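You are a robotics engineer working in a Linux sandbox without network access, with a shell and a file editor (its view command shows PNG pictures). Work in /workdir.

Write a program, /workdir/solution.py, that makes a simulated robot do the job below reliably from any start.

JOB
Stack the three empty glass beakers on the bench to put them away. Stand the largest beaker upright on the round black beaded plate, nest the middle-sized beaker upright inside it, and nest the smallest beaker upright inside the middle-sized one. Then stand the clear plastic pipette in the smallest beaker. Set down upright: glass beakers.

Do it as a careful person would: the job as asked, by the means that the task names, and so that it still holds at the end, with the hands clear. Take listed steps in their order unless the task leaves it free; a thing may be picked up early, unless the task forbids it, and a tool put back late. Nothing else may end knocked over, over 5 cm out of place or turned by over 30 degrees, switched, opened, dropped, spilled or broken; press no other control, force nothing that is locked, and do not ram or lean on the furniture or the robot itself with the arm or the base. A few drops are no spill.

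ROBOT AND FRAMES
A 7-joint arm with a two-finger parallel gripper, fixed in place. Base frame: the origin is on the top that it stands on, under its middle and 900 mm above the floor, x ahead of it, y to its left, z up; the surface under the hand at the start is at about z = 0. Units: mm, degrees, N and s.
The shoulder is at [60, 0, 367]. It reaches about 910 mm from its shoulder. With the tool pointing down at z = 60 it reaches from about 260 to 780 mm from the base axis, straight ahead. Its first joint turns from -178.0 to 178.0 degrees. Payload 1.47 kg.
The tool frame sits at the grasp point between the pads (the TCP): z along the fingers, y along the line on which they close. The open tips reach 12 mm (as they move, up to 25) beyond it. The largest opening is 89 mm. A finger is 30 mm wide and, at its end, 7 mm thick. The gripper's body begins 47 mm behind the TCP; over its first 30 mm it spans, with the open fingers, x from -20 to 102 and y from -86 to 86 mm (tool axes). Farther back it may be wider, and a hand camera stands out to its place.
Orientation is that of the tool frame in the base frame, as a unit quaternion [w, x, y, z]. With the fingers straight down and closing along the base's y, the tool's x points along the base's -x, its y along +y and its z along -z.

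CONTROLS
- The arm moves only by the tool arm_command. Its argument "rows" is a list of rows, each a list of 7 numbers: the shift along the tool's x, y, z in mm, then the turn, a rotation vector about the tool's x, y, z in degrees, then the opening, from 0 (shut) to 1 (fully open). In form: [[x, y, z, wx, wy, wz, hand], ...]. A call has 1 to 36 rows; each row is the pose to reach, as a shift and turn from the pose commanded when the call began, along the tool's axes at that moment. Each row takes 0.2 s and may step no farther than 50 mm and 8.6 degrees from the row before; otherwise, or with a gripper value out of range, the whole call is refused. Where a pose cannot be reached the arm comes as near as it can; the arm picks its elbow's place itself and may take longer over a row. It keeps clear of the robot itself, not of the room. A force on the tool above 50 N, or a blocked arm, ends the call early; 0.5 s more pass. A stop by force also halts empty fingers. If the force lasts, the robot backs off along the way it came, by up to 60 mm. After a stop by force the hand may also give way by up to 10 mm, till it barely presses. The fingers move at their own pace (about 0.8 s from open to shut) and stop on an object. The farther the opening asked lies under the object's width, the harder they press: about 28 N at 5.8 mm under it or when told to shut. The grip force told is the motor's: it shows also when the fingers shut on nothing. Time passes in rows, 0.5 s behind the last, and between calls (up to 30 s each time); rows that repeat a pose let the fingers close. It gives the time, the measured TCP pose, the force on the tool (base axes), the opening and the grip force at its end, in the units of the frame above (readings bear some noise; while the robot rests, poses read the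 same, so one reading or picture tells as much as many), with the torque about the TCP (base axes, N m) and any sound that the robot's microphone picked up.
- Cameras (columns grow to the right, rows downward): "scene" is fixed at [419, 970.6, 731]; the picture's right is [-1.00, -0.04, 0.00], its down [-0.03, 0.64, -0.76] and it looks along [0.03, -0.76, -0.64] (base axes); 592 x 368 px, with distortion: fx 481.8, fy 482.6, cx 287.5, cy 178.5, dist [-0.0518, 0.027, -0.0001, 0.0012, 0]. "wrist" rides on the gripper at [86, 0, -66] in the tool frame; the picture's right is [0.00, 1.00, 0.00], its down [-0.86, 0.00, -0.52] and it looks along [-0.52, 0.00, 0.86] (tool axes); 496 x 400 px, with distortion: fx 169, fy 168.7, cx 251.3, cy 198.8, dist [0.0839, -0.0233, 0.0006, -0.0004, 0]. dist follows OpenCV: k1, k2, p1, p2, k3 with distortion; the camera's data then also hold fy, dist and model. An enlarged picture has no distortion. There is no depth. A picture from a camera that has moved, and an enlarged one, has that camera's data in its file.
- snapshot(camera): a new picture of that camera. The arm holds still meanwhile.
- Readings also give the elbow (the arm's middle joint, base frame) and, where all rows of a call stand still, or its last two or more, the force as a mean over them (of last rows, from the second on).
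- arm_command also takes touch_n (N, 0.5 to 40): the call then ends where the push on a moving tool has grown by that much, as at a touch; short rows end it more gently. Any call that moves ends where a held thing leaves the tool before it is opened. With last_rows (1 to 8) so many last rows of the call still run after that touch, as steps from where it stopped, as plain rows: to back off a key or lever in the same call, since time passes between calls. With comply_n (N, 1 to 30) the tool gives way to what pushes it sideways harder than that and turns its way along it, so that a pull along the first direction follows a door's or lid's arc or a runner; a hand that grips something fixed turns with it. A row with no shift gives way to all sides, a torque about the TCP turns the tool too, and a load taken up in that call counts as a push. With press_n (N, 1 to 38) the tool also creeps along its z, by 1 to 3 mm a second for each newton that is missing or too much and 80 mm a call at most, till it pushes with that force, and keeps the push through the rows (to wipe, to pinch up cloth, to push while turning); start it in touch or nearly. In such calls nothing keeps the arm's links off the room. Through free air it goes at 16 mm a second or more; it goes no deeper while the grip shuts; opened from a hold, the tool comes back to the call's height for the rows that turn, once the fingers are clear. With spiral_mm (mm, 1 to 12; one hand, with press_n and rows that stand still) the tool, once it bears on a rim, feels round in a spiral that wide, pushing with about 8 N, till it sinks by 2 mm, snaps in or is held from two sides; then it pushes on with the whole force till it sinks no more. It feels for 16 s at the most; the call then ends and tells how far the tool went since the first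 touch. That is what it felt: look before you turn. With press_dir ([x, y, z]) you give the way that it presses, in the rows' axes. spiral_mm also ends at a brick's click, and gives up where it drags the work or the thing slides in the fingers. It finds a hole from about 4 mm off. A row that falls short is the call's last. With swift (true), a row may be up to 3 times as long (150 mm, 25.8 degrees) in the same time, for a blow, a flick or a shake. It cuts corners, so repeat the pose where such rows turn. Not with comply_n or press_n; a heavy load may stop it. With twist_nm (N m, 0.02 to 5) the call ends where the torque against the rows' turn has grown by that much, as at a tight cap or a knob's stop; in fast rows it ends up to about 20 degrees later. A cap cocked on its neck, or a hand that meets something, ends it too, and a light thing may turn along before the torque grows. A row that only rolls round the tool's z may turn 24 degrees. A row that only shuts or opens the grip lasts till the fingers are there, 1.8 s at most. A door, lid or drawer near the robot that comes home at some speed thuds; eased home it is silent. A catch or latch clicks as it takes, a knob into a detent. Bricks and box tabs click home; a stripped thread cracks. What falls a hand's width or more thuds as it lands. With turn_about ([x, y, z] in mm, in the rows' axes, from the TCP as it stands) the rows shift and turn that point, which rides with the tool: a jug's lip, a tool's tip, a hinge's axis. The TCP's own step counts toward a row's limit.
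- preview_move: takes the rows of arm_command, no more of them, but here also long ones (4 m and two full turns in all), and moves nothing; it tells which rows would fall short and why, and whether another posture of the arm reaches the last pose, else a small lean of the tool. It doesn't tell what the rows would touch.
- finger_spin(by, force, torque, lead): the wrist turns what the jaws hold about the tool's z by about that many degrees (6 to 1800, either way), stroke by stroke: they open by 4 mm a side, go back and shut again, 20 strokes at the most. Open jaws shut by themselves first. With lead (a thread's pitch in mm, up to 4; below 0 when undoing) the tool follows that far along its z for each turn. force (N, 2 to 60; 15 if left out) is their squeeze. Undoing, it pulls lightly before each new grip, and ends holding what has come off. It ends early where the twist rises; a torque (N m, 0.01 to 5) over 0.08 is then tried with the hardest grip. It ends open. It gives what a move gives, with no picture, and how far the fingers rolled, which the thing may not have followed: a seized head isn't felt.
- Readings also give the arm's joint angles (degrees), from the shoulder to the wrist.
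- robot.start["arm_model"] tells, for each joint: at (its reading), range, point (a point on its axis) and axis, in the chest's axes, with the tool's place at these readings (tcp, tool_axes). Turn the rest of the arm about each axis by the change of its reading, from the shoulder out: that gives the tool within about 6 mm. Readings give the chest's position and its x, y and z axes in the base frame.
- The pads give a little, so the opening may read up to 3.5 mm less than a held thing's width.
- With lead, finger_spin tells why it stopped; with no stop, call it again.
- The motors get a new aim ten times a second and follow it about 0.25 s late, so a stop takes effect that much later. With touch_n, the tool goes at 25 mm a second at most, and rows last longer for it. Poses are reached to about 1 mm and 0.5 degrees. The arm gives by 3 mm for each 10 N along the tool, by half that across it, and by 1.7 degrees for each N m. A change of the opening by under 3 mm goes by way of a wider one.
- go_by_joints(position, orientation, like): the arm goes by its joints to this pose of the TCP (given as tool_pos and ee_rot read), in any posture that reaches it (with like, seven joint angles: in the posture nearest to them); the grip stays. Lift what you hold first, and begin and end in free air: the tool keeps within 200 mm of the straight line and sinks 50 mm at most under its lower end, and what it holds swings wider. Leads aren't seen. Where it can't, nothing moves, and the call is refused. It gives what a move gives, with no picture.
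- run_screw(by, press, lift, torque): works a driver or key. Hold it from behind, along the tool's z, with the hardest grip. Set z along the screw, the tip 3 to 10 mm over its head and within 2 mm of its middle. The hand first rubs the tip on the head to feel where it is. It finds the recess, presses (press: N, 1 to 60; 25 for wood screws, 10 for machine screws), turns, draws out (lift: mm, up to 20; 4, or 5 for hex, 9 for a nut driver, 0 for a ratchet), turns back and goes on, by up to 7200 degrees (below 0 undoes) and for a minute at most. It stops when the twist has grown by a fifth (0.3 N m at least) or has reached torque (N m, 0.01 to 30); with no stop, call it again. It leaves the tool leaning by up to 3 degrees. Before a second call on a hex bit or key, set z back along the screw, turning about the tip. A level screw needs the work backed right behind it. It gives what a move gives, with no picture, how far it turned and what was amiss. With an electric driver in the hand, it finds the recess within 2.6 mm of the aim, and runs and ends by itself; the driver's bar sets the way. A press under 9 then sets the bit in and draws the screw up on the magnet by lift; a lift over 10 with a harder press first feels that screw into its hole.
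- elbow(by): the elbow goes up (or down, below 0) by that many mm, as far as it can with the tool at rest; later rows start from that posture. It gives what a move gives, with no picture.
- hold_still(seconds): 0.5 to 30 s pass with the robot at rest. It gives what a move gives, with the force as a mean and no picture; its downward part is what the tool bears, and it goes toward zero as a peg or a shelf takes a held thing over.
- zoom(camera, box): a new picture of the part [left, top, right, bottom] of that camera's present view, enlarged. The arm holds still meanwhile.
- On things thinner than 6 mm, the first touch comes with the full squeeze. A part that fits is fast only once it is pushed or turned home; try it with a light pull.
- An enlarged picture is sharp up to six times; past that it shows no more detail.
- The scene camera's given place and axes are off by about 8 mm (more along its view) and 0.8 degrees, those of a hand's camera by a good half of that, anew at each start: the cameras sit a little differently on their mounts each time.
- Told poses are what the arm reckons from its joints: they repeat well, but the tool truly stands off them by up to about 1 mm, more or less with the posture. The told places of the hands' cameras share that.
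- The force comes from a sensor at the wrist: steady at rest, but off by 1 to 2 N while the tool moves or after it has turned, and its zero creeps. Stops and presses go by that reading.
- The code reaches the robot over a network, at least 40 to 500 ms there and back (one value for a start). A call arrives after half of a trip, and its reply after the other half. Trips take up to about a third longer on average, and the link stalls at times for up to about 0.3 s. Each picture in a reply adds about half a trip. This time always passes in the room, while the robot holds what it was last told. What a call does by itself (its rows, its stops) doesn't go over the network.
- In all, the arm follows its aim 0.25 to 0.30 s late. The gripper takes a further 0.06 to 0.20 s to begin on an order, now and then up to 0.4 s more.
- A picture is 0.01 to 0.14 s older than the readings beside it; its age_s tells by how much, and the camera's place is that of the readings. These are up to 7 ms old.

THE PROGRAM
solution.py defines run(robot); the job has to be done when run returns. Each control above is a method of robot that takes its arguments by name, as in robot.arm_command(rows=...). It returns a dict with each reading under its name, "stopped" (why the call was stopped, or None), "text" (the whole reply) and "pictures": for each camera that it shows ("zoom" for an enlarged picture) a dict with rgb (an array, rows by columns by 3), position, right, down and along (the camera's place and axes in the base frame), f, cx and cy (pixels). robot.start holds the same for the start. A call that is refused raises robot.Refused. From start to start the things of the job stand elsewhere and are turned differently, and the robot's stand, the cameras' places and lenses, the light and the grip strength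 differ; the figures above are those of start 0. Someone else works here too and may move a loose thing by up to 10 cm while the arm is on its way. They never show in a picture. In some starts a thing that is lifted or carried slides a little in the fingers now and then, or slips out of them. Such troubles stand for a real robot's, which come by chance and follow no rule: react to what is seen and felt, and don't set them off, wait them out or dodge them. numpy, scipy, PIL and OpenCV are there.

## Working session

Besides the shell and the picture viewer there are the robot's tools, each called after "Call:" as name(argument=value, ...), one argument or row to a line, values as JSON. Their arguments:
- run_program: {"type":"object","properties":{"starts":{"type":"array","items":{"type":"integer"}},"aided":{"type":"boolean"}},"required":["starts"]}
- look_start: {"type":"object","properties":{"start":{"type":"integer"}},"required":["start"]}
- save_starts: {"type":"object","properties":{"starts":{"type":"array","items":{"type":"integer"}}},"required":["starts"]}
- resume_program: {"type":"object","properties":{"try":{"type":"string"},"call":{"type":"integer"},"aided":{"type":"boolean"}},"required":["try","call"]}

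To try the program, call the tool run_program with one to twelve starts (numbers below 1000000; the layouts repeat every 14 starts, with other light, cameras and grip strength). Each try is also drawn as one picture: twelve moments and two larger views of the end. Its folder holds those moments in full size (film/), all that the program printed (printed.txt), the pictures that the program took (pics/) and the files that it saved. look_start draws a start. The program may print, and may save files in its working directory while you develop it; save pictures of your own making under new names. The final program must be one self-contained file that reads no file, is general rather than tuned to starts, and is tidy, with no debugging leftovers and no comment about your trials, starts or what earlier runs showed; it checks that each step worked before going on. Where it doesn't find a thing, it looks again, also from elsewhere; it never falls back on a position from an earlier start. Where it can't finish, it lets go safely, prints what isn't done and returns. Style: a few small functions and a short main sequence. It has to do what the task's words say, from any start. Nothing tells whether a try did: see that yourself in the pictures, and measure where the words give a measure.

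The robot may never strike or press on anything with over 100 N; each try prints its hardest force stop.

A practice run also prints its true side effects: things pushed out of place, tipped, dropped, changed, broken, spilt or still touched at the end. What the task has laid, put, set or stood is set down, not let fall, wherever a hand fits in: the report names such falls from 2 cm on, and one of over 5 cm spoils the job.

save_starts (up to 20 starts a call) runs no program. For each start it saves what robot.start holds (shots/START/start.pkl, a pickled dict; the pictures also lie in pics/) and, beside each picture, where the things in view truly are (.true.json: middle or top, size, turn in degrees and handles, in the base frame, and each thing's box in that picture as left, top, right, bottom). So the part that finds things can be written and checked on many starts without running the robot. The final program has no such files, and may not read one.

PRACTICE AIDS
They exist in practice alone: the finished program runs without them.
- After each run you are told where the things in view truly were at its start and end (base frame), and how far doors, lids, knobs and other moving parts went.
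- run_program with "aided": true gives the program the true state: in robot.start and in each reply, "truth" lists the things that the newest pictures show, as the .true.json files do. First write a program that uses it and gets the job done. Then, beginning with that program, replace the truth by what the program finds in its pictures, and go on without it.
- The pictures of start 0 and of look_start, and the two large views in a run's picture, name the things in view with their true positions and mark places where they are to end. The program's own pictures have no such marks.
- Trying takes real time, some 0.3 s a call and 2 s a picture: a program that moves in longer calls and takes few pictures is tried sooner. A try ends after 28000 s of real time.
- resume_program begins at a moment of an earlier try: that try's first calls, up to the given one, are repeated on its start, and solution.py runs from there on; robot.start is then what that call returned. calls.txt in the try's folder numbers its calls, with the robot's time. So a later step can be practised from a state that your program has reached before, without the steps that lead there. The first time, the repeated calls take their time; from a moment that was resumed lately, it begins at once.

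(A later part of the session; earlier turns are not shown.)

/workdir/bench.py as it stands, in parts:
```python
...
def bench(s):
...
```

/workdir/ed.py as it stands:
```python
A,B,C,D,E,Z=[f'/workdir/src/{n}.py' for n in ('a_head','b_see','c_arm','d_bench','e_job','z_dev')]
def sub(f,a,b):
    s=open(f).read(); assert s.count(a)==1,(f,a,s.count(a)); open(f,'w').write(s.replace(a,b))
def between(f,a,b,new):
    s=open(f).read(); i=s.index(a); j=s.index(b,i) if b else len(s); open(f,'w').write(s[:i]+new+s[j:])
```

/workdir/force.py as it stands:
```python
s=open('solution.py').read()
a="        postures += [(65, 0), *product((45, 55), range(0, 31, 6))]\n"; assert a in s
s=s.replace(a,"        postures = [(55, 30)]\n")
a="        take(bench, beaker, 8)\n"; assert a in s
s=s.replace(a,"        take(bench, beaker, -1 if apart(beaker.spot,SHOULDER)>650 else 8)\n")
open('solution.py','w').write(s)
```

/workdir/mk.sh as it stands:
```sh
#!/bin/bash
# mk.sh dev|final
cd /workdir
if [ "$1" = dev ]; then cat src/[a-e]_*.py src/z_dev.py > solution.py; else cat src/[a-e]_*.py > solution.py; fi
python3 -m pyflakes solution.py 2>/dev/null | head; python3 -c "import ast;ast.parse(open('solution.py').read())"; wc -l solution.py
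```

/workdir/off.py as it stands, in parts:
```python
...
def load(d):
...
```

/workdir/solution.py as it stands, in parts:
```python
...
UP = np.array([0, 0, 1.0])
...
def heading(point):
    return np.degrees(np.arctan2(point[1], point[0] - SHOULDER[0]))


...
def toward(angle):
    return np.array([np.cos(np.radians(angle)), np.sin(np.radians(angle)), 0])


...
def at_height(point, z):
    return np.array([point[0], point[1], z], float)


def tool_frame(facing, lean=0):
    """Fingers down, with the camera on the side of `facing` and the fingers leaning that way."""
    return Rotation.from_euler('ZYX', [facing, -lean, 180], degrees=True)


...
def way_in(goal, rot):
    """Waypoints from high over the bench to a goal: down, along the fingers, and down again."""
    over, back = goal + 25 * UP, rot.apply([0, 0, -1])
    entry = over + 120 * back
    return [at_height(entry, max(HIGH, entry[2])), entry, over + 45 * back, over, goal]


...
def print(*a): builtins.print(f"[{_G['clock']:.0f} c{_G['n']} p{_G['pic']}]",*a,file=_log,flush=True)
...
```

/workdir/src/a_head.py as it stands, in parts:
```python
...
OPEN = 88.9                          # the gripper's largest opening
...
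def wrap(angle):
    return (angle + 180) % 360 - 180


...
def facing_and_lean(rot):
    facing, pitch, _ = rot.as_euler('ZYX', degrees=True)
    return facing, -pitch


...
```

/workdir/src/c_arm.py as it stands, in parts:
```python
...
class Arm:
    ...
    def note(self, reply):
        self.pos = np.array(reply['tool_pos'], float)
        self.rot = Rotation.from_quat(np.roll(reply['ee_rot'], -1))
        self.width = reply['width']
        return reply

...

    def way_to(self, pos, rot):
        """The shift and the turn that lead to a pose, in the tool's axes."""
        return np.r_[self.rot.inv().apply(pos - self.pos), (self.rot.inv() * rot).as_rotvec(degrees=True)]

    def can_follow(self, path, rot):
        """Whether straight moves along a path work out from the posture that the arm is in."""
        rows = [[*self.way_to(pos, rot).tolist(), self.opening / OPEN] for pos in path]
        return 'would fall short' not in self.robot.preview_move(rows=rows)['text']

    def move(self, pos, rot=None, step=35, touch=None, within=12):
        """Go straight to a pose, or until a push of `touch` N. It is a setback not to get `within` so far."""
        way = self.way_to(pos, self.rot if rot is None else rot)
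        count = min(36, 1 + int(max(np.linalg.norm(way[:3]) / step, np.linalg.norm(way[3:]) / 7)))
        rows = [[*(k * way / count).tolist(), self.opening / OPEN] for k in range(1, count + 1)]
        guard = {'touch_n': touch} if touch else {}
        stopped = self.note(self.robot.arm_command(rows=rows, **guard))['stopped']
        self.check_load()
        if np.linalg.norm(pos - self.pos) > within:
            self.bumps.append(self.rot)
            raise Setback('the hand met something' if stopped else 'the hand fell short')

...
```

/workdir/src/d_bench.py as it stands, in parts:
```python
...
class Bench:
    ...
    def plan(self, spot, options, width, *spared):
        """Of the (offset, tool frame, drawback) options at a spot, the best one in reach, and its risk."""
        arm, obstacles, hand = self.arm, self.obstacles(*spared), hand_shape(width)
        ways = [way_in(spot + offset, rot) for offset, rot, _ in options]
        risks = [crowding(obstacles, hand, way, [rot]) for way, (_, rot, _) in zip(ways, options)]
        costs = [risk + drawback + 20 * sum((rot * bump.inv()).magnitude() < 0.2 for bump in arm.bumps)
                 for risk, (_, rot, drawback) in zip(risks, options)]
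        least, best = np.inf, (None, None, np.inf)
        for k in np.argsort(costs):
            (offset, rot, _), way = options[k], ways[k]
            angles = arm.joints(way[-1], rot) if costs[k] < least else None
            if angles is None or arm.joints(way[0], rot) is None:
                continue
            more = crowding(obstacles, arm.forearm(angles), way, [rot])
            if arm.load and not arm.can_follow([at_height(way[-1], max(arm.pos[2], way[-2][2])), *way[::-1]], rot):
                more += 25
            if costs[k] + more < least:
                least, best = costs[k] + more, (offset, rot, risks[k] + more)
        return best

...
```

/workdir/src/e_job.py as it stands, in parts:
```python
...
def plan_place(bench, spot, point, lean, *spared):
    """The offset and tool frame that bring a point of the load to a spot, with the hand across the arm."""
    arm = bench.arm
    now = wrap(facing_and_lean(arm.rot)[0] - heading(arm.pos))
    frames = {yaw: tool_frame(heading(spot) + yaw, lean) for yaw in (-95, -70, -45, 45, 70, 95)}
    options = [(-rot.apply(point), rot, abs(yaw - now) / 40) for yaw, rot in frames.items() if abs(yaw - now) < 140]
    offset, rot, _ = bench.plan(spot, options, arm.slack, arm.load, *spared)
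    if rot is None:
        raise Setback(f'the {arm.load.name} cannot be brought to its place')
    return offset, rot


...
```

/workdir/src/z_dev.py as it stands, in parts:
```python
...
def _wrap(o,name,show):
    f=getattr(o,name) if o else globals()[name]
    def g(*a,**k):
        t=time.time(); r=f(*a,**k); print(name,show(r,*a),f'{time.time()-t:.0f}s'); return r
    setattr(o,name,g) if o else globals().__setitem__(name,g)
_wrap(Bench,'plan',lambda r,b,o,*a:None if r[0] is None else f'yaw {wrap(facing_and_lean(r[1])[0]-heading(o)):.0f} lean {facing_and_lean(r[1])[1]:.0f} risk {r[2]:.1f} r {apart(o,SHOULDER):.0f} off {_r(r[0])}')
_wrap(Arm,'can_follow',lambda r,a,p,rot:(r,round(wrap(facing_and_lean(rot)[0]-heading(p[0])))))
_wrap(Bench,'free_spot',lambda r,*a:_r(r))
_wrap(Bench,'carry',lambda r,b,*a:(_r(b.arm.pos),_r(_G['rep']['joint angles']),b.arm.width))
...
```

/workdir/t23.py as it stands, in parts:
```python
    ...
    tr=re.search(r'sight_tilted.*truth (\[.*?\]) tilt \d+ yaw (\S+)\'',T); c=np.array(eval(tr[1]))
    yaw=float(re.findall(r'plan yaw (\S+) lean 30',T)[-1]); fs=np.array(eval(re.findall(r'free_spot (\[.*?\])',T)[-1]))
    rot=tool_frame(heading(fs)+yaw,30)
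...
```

```bash
cd /workdir; for d in runs/021_*; do echo == $d; grep -E "can_follow|Setback|take_hold|carry|plan yaw" $d/log.txt | sed 's/^\[[^]]*\] //; s/ [0-9]*s$//; s/ off .*//; s/take_hold (\[[^]]*\], /hold /; s/carry (\[[^]]*\], /carry /; s/can_follow //; s/plan yaw //' | tr '\n' '|' | cut -c1-1500; echo; done
```

```text
== runs/021_start86
-20 lean 35 risk 0.3 r 821|0 lean 55 risk 0.0 r 821|hold 67.7, [5, 73, 0, 74, 0, -22, -1])|(True, -98)|-95 lean 55 risk 0.4 r 480|carry [23, 81, -7, 48, 141, -85, -44], 67.7)|0 lean -0 risk 0.0 r 479|hold 70.4, [-6, 28, 1, 126, -1, 25, 1])|(True, -45)|-45 lean -0 risk 2.7 r 354|carry [-1, -4, 10, 152, 1, 32, 44], 70.4)|0 lean 55 risk 0.3 r 790|hold 50.3, [-15, 72, 1, 82, 0, -29, -1])|(True, -99)|-95 lean 55 risk 0.1 r 480|carry [18, 86, 4, 43, 131, -89, -41], 50.3)|0 lean -0 risk 0.0 r 480|hold 17.7, [-6, 28, 1, 126, -2, 25, 2])|(True, -45)|-45 lean 0 risk 12.8 r 354|carry [0, -16, 9, 148, 4, 47, 42], 18.0)|0 lean -0 risk 0.0 r 697|0 lean 55 risk 0.0 r 697|hold 43.2, [-6, 65, 1, 106, 1, -45, -1])|(True, -99)|-95 lean 55 risk 0.1 r 480|carry [16, 90, 12, 40, 123, -91, -40], 43.2)|0 lean -0 risk 0.0 r 481|hold 10.0, [-4, 31, 0, 125, 0, 24, 0])|(True, -45)|-45 lean -0 risk 15.1 r 352|carry [2, -14, 7, 149, 2, 45, 43], 10.0)|-149 lean 30 risk 14.4 r 206|hold 12.4, [-16, 26, -4, 144, -12, 39, 173])|(True, -102)|-95 lean 30 risk 0.0 r 480|carry [7, 39, 5, 111, -42, 50, 144], 12.4)|(True, -99)|-95 lean -39 risk 0.1 r 352|carry [-6, -12, -13, 137, 34, 75, 53], 12.1)|

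== runs/021_start87
-60 lean 35 risk 0.5 r 772|-30 lean 55 risk 0.0 r 772|hold 68.0, [36, 61, -4, 77, -103, 27, 130])|(True, -74)|-70 lean 55 risk 0.0 r 380|carry [67, 25, 14, 139, -72, 64, 162], 68.0)|0 lean -0 risk 0.0 r 379|hold 71.2, [47, 16, 2, 148, -2, 16, 2])|(True, 95)|95 lean -0 risk 21.9 r 218|carry [64, -36, -19, 178, -18, 38, -84], 71.2)|0 lean 55 risk 0.0 r 819|hold 50.7, [45, 76, 0, 72, 1, -23, -1])|(True, -74)|-70 lean 55 risk 0.0 r 380|carry [110, 59, -21, 114, 136, -46, -23], 50.4)|0 lean -0 risk 0.0 r 382|hold 18.1, [49, 18, 0, 147, 0, 16, -1])|(True, -95)|-95 lean -0 risk 32.3 r 219|carry [37, -51, 16, 170, 14, 61, 84], 18.4)|0 lean -0 risk 0.0 r 598|hold 10.1, [41, 47, 2, 95, -2, 38, 1])|(True, 95)|95 lean 0 risk 42.3 r 218|carry [51, -48, 1, 172, 2, 57, -96], 10.1)|-156 lean 30 risk 6.2 r 270|hold 12.3, [32, 32, -4, 131, -8, 46, 171])|(True, -104)|-95 lean 30 risk 0.0 r 380|carry [60, 29, 9, 131, -48, 45, 155], 12.0)|(True, -101)|-95 lean -39 risk 8.9 r 218|carry [50, -45, -37, 156, 11, 78, 65], 12.0)|

== runs/021_start95
0 lean 15 risk 0.0 r 713|0 lean 55 risk 0.0 r 713|hold 67.6, [-1, 60, 0, 106, 0, -41, 0])|(True, -47)|-45 lean 55 risk 0.0 r 520|carry [20, 51, -8, 120, 87, -48, -12], 67.6)|0 lean -0 risk 0.0 r 520|hold 70.8, [-18, 34, -2, 116, 2, 30, -1])|(True, -45)|-45 lean -0 risk 0.0 r 379|carry [-7, 1, -4, 148, 1, 32, 44], 70.8)|0 lean 55 risk 0.0 r 805|hold 50.8, [-20, 74, 0, 77, 0, -26, 0])|(True, -98)|-95 lean 55 risk 0.0 r 520|carry [55, 95, -75, 92, 38, 70, 95], 50.8)|0 lean -0 risk 0.0 r 519|hold 18.0, [-18, 34, -1, 117, 1, 29, 0])|(True, 45)|45 lean 0 risk 0.0 r 379|carry [-14, -10, 3, 143, 1, 47, -46], 18.4)|0 lean -0 risk 0.0 r 516|hold 10.0, [7, 35, 0, 117, 0, 28, 1])|(True, -45)|-45 lean -0 risk 0.0 r 377|carry [-2, -9, -10, 144,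 -2, 45, 46], 10.4)|-129 lean 30 risk 0.2 r 202|hold 12.4, [-28, 24, -4, 149, -23, 35, 172])|(True, -101)|-95 lean 30 risk 0.0 r 520|carry [2, 46, 15, 100, -47, 58, 144], 12.4)|(True, -99)|-95 lean -39 risk 0.0 r 377|carry [-30, -7, -8, 132, 37, 74, 53], 12.0)|
```

```bash
cd /workdir && grep -E "can_follow|carry|free_spot|take_hold|let_go" runs/021_start86/log.txt | head -6 | cut -c1-120; cat src/[a-e]_*.py > solution.py && cat >> solution.py <<'EOF'

def run(robot):
    r=robot.hold_still(seconds=0.5)
    pos=np.array(r['tool_pos']); rot0=Rotation.from_quat(np.roll(r['ee_rot'],-1)); print(pos,r['joint angles'])
    for yaw in (-95,-70,-45,45):
        spot=np.array([538,-43,0.]); rot=tool_frame(heading(spot)+yaw,55); goal=spot+77*UP-30*toward(heading(spot)+yaw)
        f=lambda p:np.r_[rot0.inv().apply(p-pos),(rot0.inv()*rot).as_rotvec(degrees=True)]
        rest=[[*f(p).tolist(),.6] for p in way_in(goal,rot)[::-1]]
        w=f(at_height(goal,pos[2]))
        for n in (1,4,16,30):
            print(yaw,n,robot.preview_move(rows=[[*(w*k/n).tolist(),.6] for k in range(1,n+1)]+rest)['text'][:110])
EOF
```

```text
[136 c102 p51] take_hold ([849.4, 68.6, 76.9], 67.7, [5, 73, 0, 74, 0, -22, -1]) 1s
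[139 c104 p51] free_spot [538, -43, 0] 0s
[139 c105 p51] can_follow (True, -98) 1s
[146 c108 p51] carry ([543, -14, 107], [23, 81, -7, 48, 141, -85, -44], 67.7) 8s
[150 c110 p51] let_go ([542.8, -14.0, 77.0], 88.7) 1s
[191 c135 p56] take_hold ([536.3, -41.7, 77.3], 70.4, [-6, 28, 1, 126, -1, 25, 1]) 2s
```

Call:
resume_program(
  try="021_start86",
  call=104,
)

```text
start 86: the program ran to its end; ended at 143 s after 17 calls; force stops 0; side effects: beaker big is still touched; picture: runs/022_start86/film.png
truly, at the start (base frame, mm): large glass beaker middle [879.0, 72.0, 48.0], turned 32.0 degrees; beaded black coaster middle [410.0, 55.0, 11.0], turned 26.0 degrees; glass beaker middle [826.0, -194.0, 37.0], turned 80.0 degrees; small glass beaker middle [754.0, -70.0, 30.0], turned -19.0 degrees; short plastic pipette middle [233.0, -110.0, 5.0], turned 87.0 degrees; magnetic stir bar middle [398.0, -141.0, 4.0], turned -70.0 degrees
truly, at the end (base frame, mm): large glass beaker middle [781.0, 63.0, 141.0], turned 32.0 degrees; beaded black coaster middle [410.0, 55.0, 11.0], turned 26.0 degrees; glass beaker middle [826.0, -194.0, 37.0], turned 80.0 degrees; small glass beaker middle [754.0, -70.0, 30.0], turned -19.0 degrees; stirring rod middle [800.0, -115.0, 3.0], turned 0.0 degrees; alcohol pump middle [780.0, -338.0, 199.0], slid to -0.0 (shut 0.0, open 13.0); alcohol dispenser middle [780.0, -360.0, 84.0], turned 180.0 degrees; magnetic stir bar middle [398.0, -141.0, 4.0], turned -70.0 degrees; scale tare button middle [485.0, -254.0, 19.0], slid to -0.0 (shut 0.0, open 2.0)
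truly, parts that move: alcohol pump slides from 0 (shut) to 13 (open) mm: -0 at the start, -0 to -0 on the way, -0 at the end; scale tare button slides from 0 (shut) to 2 (open) mm: -0 at the start, -0 to -0 on the way, -0 at the end; stirrer speed dial turns from 0 (shut) to 270 (open) degrees: 0 at the start, 0 to 0 on the way, 0 at the end
[751.1  59.7 170. ] [4.3, 45.2, 0.7, 112.2, -0.2, -32.3, -0.5]
-95 1 every row is in reach
-95 4 every row is in reach
-95 16 every row is in reach
-95 30 every row is in reach
-70 1 every row is in reach
-70 4 every row is in reach
-70 16 every row is in reach
-70 30 every row is in reach
-45 1 every row is in reach
-45 4 every row is in reach
-45 16 every row is in reach
-45 30 every row is in reach
45 1 every row is in reach
45 4 every row is in reach
45 16 every row is in reach
45 30 every row is in reach
```

```bash
cd /workdir && cat > e6.py <<'EOF'
from ed import *
between(C,"    def way_to","        guard = {",'''    def move(self, pos, rot=None, step=35, touch=None, within=12):
        """Go straight to a pose, or until a push of `touch` N. It is a setback not to get `within` so far."""
        shift = self.rot.inv().apply(pos - self.pos)
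        turn = (self.rot.inv() * (self.rot if rot is None else rot)).as_rotvec(degrees=True)
        count = min(36, 1 + int(max(np.linalg.norm(shift) / step, np.linalg.norm(turn) / 7)))
        rows = [[*(k * np.r_[shift, turn] / count).tolist(), self.opening / OPEN] for k in range(1, count + 1)]
''')
sub(C,"        self.width = reply['width']\n","        self.width, self.angles = reply['width'], reply['joint angles']\n")
sub(D,'''            if arm.load and not arm.can_follow([at_height(way[-1], max(arm.pos[2], way[-2][2])), *way[::-1]], rot):
                more += 25
''','')
between(E,"    now = wrap(facing_and_lean","    offset, rot, _ = bench.plan(spot, options, arm.slack",'''    now = wrap(facing_and_lean(arm.rot)[0] - heading(arm.pos))
    strain = 0.5 * (arm.angles[5] < 5)  # a wrist that is bent back runs into its stop on a wide turn
    frames = {yaw: tool_frame(heading(spot) + yaw, lean) for yaw in (-95, -70, -45, 45, 70, 95)}
    options = [(-rot.apply(point), rot, abs(yaw - now) / 40 + strain * abs(yaw))
               for yaw, rot in frames.items() if abs(yaw - now) < 140]
''')
sub(Z,"_wrap(Arm,'can_follow',lambda r,a,p,rot:(r,round(wrap(facing_and_lean(rot)[0]-heading(p[0])))))\n","")
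EOF
python3 e6.py && ./mk.sh dev && python3 force.py; python3 -c "
import pickle;print(list(pickle.load(open('shots/0/start.pkl','rb'))))"
```

```text
947 solution.py
['stopped', 'text', 'clock', 'tool_pos', 'ee_rot', 'wrist_force', 'torque', 'width', 'grip_force', 'joint angles', 'elbow', 'chest position', 'chest axes', 'pictures', 'arm_model']
```

Call:
run_program(
  starts=[86,87,94],
  aided=true,
)

```text
start 86: the program ran to its end; ended at 545 s after 350 calls; force stops 0; side effects: none; picture: runs/023_start86/film.png
truly, at the start (base frame, mm): large glass beaker middle [879.0, 72.0, 48.0], turned 32.0 degrees; beaded black coaster middle [410.0, 55.0, 11.0], turned 26.0 degrees; glass beaker middle [826.0, -194.0, 37.0], turned 80.0 degrees; small glass beaker middle [754.0, -70.0, 30.0], turned -19.0 degrees; short plastic pipette middle [233.0, -110.0, 5.0], turned 87.0 degrees; magnetic stir bar middle [398.0, -141.0, 4.0], turned -70.0 degrees
truly, at the end (base frame, mm): large glass beaker middle [411.0, 55.0, 55.0], turned -53.0 degrees; beaded black coaster middle [410.0, 55.0, 11.0], turned 26.0 degrees; glass beaker middle [409.0, 54.0, 48.0], turned -37.0 degrees; small glass beaker middle [409.0, 54.0, 45.0], turned -145.0 degrees; short plastic pipette middle [409.0, 75.0, 88.0], turned 165.0 degrees; magnetic stir bar middle [398.0, -141.0, 4.0], turned -70.0 degrees; scale tare button middle [485.0, -254.0, 19.0], slid to -0.0 (shut 0.0, open 2.0); stirrer speed dial middle [242.0, -224.0, 57.0], turned to 0.0 degrees (shut 0.0, open 270.0); magnetic stirrer middle [280.0, -290.0, 25.0], turned 180.0 degrees; scale middle [540.0, -340.0, 9.0], turned 180.0 degrees
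truly, parts that move: alcohol pump slides from 0 (shut) to 13 (open) mm: -0 at the start, -0 to -0 on the way, -0 at the end; scale tare button slides from 0 (shut) to 2 (open) mm: -0 at the start, -0 to -0 on the way, -0 at the end; stirrer speed dial turns from 0 (shut) to 270 (open) degrees: 0 at the start, 0 to 0 on the way, 0 at the end

start 87: the program ran to its end; ended at 506 s after 338 calls; force stops 0; side effects: none; picture: runs/023_start87/film.png
truly, at the start (base frame, mm): large glass beaker middle [743.0, 359.0, 48.0], turned 127.0 degrees; beaded black coaster middle [194.0, 171.0, 11.0], turned -40.0 degrees; glass beaker middle [643.0, 574.0, 37.0], turned 22.0 degrees; small glass beaker middle [497.0, 408.0, 30.0], turned 110.0 degrees; short plastic pipette middle [313.0, 87.0, 5.0], turned 132.0 degrees
truly, at the end (base frame, mm): large glass beaker middle [193.0, 172.0, 55.0], turned -155.0 degrees; beaded black coaster middle [194.0, 171.0, 11.0], turned -40.0 degrees; glass beaker middle [194.0, 172.0, 48.0], turned -23.0 degrees; small glass beaker middle [194.0, 172.0, 46.0], turned 23.0 degrees; short plastic pipette middle [175.0, 184.0, 89.0], turned 140.0 degrees; stirrer speed dial middle [400.0, 13.0, 57.0], turned to 0.0 degrees (shut 0.0, open 270.0); perfume bottle cap middle [205.0, -106.0, 73.0], turned -130.0 degrees; magnetic stir bar middle [452.0, 183.0, 4.0], turned -25.0 degrees; unlabelled perfume bottle middle [205.0, -106.0, 36.0], turned -130.0 degrees; magnetic stirrer middle [474.0, -7.0, 25.0], turned -135.0 degrees; unlabelled perfume bottle middle [325.0, -113.0, 36.0], turned -140.0 degrees; atomiser button middle [134.0, -177.0, 108.0], slid to -0.0 (shut 0.0, open 5.0); dropper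 cap middle [410.0, -184.0, 85.0], turned -135.0 degrees; dropper bottle middle [410.0, -184.0, 64.0], turned -135.0 degrees; dropper cap middle [350.0, -244.0, 85.0], turned -128.0 degrees; perfume atomiser middle [134.0, -177.0, 49.0], turned -135.0 degrees
truly, parts that move: alcohol pump slides from 0 (shut) to 13 (open) mm: -0 at the start, -0 to -0 on the way, -0 at the end; scale tare button slides from 0 (shut) to 2 (open) mm: -0 at the start, -0 to -0 on the way, -0 at the end; stirrer speed dial turns from 0 (shut) to 270 (open) degrees: 0 at the start, 0 to 0 on the way, 0 at the end; atomiser button slides from 0 (shut) to 5 (open) mm: -0 at the start, -0 to -0 on the way, -0 at the end

start 94: the program ran to its end; ended at 546 s after 318 calls; force stops 0; side effects: none; picture: runs/023_start94/film.png
truly, at the start (base frame, mm): large glass beaker middle [798.0, -263.0, 48.0], turned 16.0 degrees; beaded black coaster middle [357.0, 50.0, 11.0], turned 177.0 degrees; glass beaker middle [504.0, -213.0, 37.0], turned 173.0 degrees; small glass beaker middle [499.0, 92.0, 30.0], turned 88.0 degrees; short plastic pipette middle [183.0, -160.0, 5.0], turned 87.0 degrees
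truly, at the end (base frame, mm): large glass beaker middle [358.0, 48.0, 55.0], turned -71.0 degrees; beaded black coaster middle [357.0, 50.0, 11.0], turned 178.0 degrees; glass beaker middle [355.0, 47.0, 48.0], turned 164.0 degrees; small glass beaker middle [355.0, 47.0, 45.0], turned 15.0 degrees; short plastic pipette middle [348.0, 67.0, 88.0], turned -166.0 degrees; magnetic stir bar middle [348.0, -191.0, 4.0], turned -70.0 degrees; stirrer speed dial middle [192.0, -274.0, 57.0], turned to 0.0 degrees (shut 0.0, open 270.0); scale tare button middle [435.0, -304.0, 19.0], slid to -0.0 (shut 0.0, open 2.0); magnetic stirrer middle [230.0, -340.0, 25.0], turned 180.0 degrees
truly, parts that move: alcohol pump slides from 0 (shut) to 13 (open) mm: -0 at the start, -0 to -0 on the way, -0 at the end; scale tare button slides from 0 (shut) to 2 (open) mm: -0 at the start, -0 to -0 on the way, -0 at the end; stirrer speed dial turns from 0 (shut) to 270 (open) degrees: 0 at the start, 0 to 0 on the way, 0 at the end
```

```bash
cd /workdir && cat mk.sh && ./mk.sh final && wc -l solution.py && cat src/a_head.py src/b_see.py
```

```text
#!/bin/bash
# mk.sh dev|final
cd /workdir
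if [ "$1" = dev ]; then cat src/[a-e]_*.py src/z_dev.py > solution.py; else cat src/[a-e]_*.py > solution.py; fi
python3 -m pyflakes solution.py 2>/dev/null | head; python3 -c "import ast;ast.parse(open('solution.py').read())"; wc -l solution.py
875 solution.py
875 solution.py
"""Nest three glass beakers on the beaded plate and stand the pipette in the smallest one.

Everything is found by its outline in the hand camera's pictures. A beaker leaves no room for
fingers round the next smaller one, so those two are held from within, by spreading the fingers.
Units are mm, degrees and N; places are in the base frame.
"""
from contextlib import suppress
from dataclasses import dataclass
from itertools import cycle, islice, product

import cv2
import numpy as np
from scipy.optimize import least_squares
from scipy.spatial import cKDTree
from scipy.spatial.distance import cdist
from scipy.spatial.transform import Rotation

OPEN = 88.9                          # the gripper's largest opening
SHOULDER = np.array([60.0, 0, 0])    # the foot of the axis that the arm swings round
HIGH = 300                           # at this height the hand passes over all that is on the bench
UP = np.array([0, 0, 1.0])
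LEVEL = Rotation.identity()


class Setback(Exception):
    """A step did not go as planned."""


class NoWay(Setback):
    """None of the ways to a thing is in reach and clear."""


# ---------------------------------------------------------------- geometry

def heading(point):
    return np.degrees(np.arctan2(point[1], point[0] - SHOULDER[0]))


def apart(a, b):
    """Distance between two points, seen from above."""
    return np.hypot(a[0] - b[0], a[1] - b[1])


def wrap(angle):
    return (angle + 180) % 360 - 180


def toward(angle):
    return np.array([np.cos(np.radians(angle)), np.sin(np.radians(angle)), 0])


def polar(distance, angle, z=0):
    return SHOULDER + distance * toward(angle) + z * UP


def at_height(point, z):
    return np.array([point[0], point[1], z], float)


def tool_frame(facing, lean=0):
    """Fingers down, with the camera on the side of `facing` and the fingers leaning that way."""
    return Rotation.from_euler('ZYX', [facing, -lean, 180], degrees=True)


def facing_and_lean(rot):
    facing, pitch, _ = rot.as_euler('ZYX', degrees=True)
    return facing, -pitch


def box(xs, ys, zs, step=12):
    """Points that fill a box."""
    axes = [np.linspace(a, b, 2 + int(abs(b - a) / step)) for a, b in (xs, ys, zs)]
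    return np.stack(np.meshgrid(*axes), -1).reshape(-1, 3)


def fingers(width):
    """The fingers and their links, as boxes in the tool frame."""
    tip, knuckle = 25 - 13 * (width / OPEN) ** 2, 60 + 26 * width / OPEN
    parts = [((-15, 15), (width / 2, width / 2 + 12), (-35, tip)),
             ((-20, 20), (width / 2, width / 2 + 30), (-50, tip - 45)),
             ((-20, 20), (0, knuckle), (-90, -50))]
    return [box(*part) * [1, side, 1] for part in parts for side in (-1, 1)]


def hand_shape(width):
    """Points that fill the fingers, the gripper's body, its camera and the wrist."""
    return np.vstack(fingers(width) + [box((-37, 37), (-50, 50), (-160, -55), 20),
                                       box((-70, -35), (-30, 30), (-130, -85), 20),
                                       box((37, 102), (-18, 18), (-130, -50), 20),
                                       box((-45, 45), (-45, 45), (-280, -160), 25)])


# ---------------------------------------------------------------- the things of the job

@dataclass(eq=False)
class Thing:
    name: str
    radius: float
    height: float
    spot: np.ndarray = None    # the middle of its foot, where it was last seen
    turn: float = 0.0
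    seen: bool = False         # whether a close look has confirmed it

    def shape(self):
        """Points that fill it, relative to its spot."""
        ring = self.radius * np.array([toward(a) for a in range(0, 360, 15)])
        return np.vstack([ring + z * UP for z in np.linspace(0, self.height, 8)])


@dataclass(eq=False)
class Beaker(Thing):
    floor: float = 0.0     # thickness of its bottom
    spread: float = 0.0    # the opening that holds it from within; 0 if it is held from outside
    cell, order, halo, sure = 0.3, 2, 0.6, 0.28
    turns, nearby = np.arange(0, 360, 45), np.arange(0, 360, 15)

    @property
    def level(self):
        return self.height - 1

    def outline(self, x, y):
        """Signed distance from the outer edge of the rim, with the spout along x."""
        spout = 0.2 * np.exp(-0.5 * (np.arctan2(y, x) / 0.37) ** 2)
        return np.hypot(x, y) - self.radius * (1 + spout)

    @staticmethod
    def shade(rgb):
        return np.log(cv2.cvtColor(rgb, cv2.COLOR_RGB2GRAY) + np.float32(20))


class Mouth(Beaker):
    """The inner edge of a beaker's rim, which stands out even among the reflections in a stack."""
    sure = 0.39

    def outline(self, x, y):
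        return -super().outline(x, y) - 3.9


class Plate(Thing):
    floor, level = 7, 11
    cell, order, halo, sure = 1.0, 1, 0, 0.55
    turns = nearby = np.zeros(1)
    shade = staticmethod(Beaker.shade)

    def outline(self, x, y):
        return np.hypot(x, y) - (self.radius - 1)


class Pipette(Thing):
    level = 5
    cell, order, halo, sure = 0.6, 1, 0, 0.6
    turns, nearby = np.arange(0, 360, 3), np.arange(-6, 6.1, 0.75)

    def outline(self, x, y):
        """Signed distance from its edge, with the bulb along x."""
        half = np.interp(x, [-78, -70, -38, 32, 43, 72, 78], [1.4, 2.4, 4.5, 4.5, 7.2, 7.2, 4])
        return np.maximum(np.abs(y) - half, np.abs(x) - self.radius)

    def shape(self):
        return np.outer(np.linspace(-1, 1, 15), self.radius * toward(self.turn)) + self.height * UP

    @staticmethod
    def shade(rgb):
        return 0.5 * np.log(rgb[..., 0] + np.float32(10)) - np.log(rgb[..., 2] + np.float32(10))


# ---------------------------------------------------------------- pictures

def warmth(rgb):
    """How much redder than blue each pixel is: high on wood, in shadow as well."""
    colour = cv2.GaussianBlur(rgb.astype(np.float32), (0, 0), 1) + 8
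    return np.log(colour[..., 0] / colour[..., 2])


class View:
    """An undistorted picture, the place of its camera and the part that the hand leaves free."""

    def __init__(self, picture, fix=np.zeros(6), hidden=()):
        self.rgb = picture['rgb']
        self.lens = np.array([[picture['f'], 0, picture['cx']], [0, picture['f'], picture['cy']], [0, 0, 1]])
        self.told = np.array(picture['position']), np.c_[picture['right'], picture['down'], picture['along']]
        self.correct(fix)
        self.free = np.ones(self.rgb.shape[:2], np.uint8)
        for part in hidden:
            cv2.fillConvexPoly(self.free, cv2.convexHull(self.pixels(part).astype(np.int32)), 0)

    def correct(self, fix):
        """Shift and turn the camera by `fix`, in its own axes, from where it is said to be."""
        place, axes = self.told
        self.eye = place + axes @ fix[:3]
        self.axes = axes @ Rotation.from_rotvec(fix[3:], degrees=True).as_matrix()

    def pixels(self, points):
        rays = (points - self.eye) @ self.axes @ self.lens.T
        return rays[:, :2] / np.maximum(rays[:, 2:], 1)

    def on_bench(self, pixels):
        rays = np.c_[pixels, np.ones(len(pixels))] @ np.linalg.inv(self.lens).T @ self.axes.T
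        return self.eye - rays * self.eye[2] / np.minimum(rays[:, 2:], -1e-3)

    def flatten(self, image, middle, half, cell, plane=LEVEL):
        """The image laid on a square of a plane, and a mask of the cells that it really shows."""
        n = int(half / cell)
        ex, ey = plane.apply([[cell, 0, 0], [0, cell, 0]])
        warp = self.lens @ self.axes.T @ np.c_[ex, ey, middle - n * (ex + ey) - self.eye]
        size, inverse = (2 * n + 1, 2 * n + 1), cv2.WARP_INVERSE_MAP
        flat = cv2.warpPerspective(image, warp, size, None, inverse | cv2.INTER_LINEAR, cv2.BORDER_REPLICATE)
        index = np.arange(2 * n + 1, dtype=np.float32)
        ahead = warp[2, 0] * index + warp[2, 1] * index[:, None] + warp[2, 2] > 0
        return flat, cv2.warpPerspective(self.free, warp, size, None, inverse) * ahead


def grain(view, half=330, cell=0.8):
    """Pixels and descriptors of marks in the wood that can be recognised from another side."""
    middle = view.on_bench([np.array(view.free.shape[::-1]) / 2])[0]
    gray, mask = view.flatten(cv2.cvtColor(view.rgb, cv2.COLOR_RGB2GRAY), middle, half, cell)
    gray = gray.astype(np.float32)
    gray = np.clip(600 * gray / (cv2.GaussianBlur(gray, (0, 0), 12) + 1) - 472, 0, 255).astype(np.uint8)
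    sift = cv2.SIFT_create(1500)
    marks = sift.detect(gray, cv2.erode(mask, np.ones((15, 15))))
    for mark in marks:
        mark.angle = 0
    marks, descriptors = sift.compute(gray, marks)
    places = middle + cell * (np.array([[*m.pt, 0] for m in marks]).reshape(-1, 3) - int(half / cell) * (1 - UP))
    return places, view.pixels(places), descriptors


def calibrate(views):
    """Correct the hand camera's mounting, so that all views agree on where the wood's marks are."""
    marked = [(view, *grain(view)) for view in views]
    marked = [entry for entry in marked if len(entry[1]) > 10]
    pairs = []
    for k, (one, places, pixels, looks) in enumerate(marked):
        for other, places2, pixels2, looks2 in marked[:k]:
            if np.linalg.norm(one.eye - other.eye) > 5:
                near = np.uint8(cdist(places, places2) < 30)
                best = cv2.BFMatcher().knnMatch(looks, looks2, 2, near)
                same = [m[0] for m in best if len(m) == 2 and m[0].distance < 0.65 * m[1].distance]
                if len(same) > 10:
                    pairs.append((one, pixels[[m.queryIdx for m in same]],
                                  other, pixels2[[m.trainIdx for m in same]]))

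    def misfit(fix):
        for view in views:
            view.correct(fix)
        gaps = [(one.on_bench(a) - other.on_bench(b))[:, :2].ravel() for one, a, other, b in pairs]
        return np.concatenate(gaps + [fix * np.repeat([0.05, 0.5], 3)])

    fix = np.zeros(6)
    for scale in (5, 1, 0.5):
        fix = least_squares(misfit, fix, loss='cauchy', f_scale=scale).x
    misfit(fix)
    return fix


def edges(views, thing, middle, half, cell, plane):
    """The direction of the edges on a plane, as complex numbers, averaged over the views."""
    total, count = 0, 0
    for view in views:
        flat, mask = view.flatten(thing.shade(view.rgb), middle, half, cell, plane)
        mask = cv2.erode(mask, np.ones((7, 7)))
        flat = cv2.GaussianBlur(flat, (0, 0), 0.9)
        slope = (cv2.Sobel(flat, -1, 1, 0) + 1j * cv2.Sobel(flat, -1, 0, 1)) * mask
        noise = 2.5 * np.median(np.abs(slope[mask > 0])) if mask.any() else 1
        total = total + (slope / np.hypot(np.abs(slope), noise + 1e-6)) ** thing.order
        count = count + mask
    return np.complex64(total / (np.maximum(count, 1) + (len(views) > 1)))


def stencil(thing, turn, cell):
    """The edges that the thing makes when it is turned so."""
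    n = int(1.2 * thing.radius / cell) + 8
    y, x = np.mgrid[-n:n + 1, -n:n + 1] * cell
    c, s, _ = toward(turn)
    gap = thing.outline(c * x + s * y, c * y - s * x) / cell + thing.halo
    dy, dx = np.gradient(gap)
    line, halo = np.exp(-0.5 * (gap / 1.3) ** 2), np.exp(-0.5 * (gap / 1.3 - 3) ** 2)
    return np.complex64((line - thing.halo * halo) / line.sum() * np.exp(1j * thing.order * np.arctan2(dy, dx)))


def matches(views, thing, middle, reach, cell, turns, plane=LEVEL, trust=0):
    """Yield (score, place, turn) of the fits of the thing's outline within reach, best first.

    A fit right at the middle counts for more, by the share `trust`."""
    field = edges(views, thing, middle, reach + 1.2 * thing.radius + 8 * cell, cell, plane)
    score, best_turn = np.zeros((2, *field.shape), np.float32)
    for turn in turns:
        kernel = stencil(thing, turn, cell)
        fit = sum(cv2.filter2D(part(field), -1, part(kernel), borderType=cv2.BORDER_CONSTANT)
                  for part in (np.real, np.imag))
        best_turn[fit > score] = turn
        score = np.maximum(score, fit)
    offset = (np.indices(score.shape, np.float32) - len(score) // 2) * cell
    distance = np.hypot(*offset)
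    score *= (distance <= reach) * (1 + trust * np.exp(-0.5 * (distance / 2.5) ** 2))
    while True:
        row, column = np.unravel_index(score.argmax(), score.shape)
        y, x = offset[:, row, column]
        yield score[row, column], middle + plane.apply([x, y, 0]), wrap(best_turn[row, column])
        cv2.circle(score, (int(column), int(row)), int(0.7 * thing.radius / cell), 0, -1)
```

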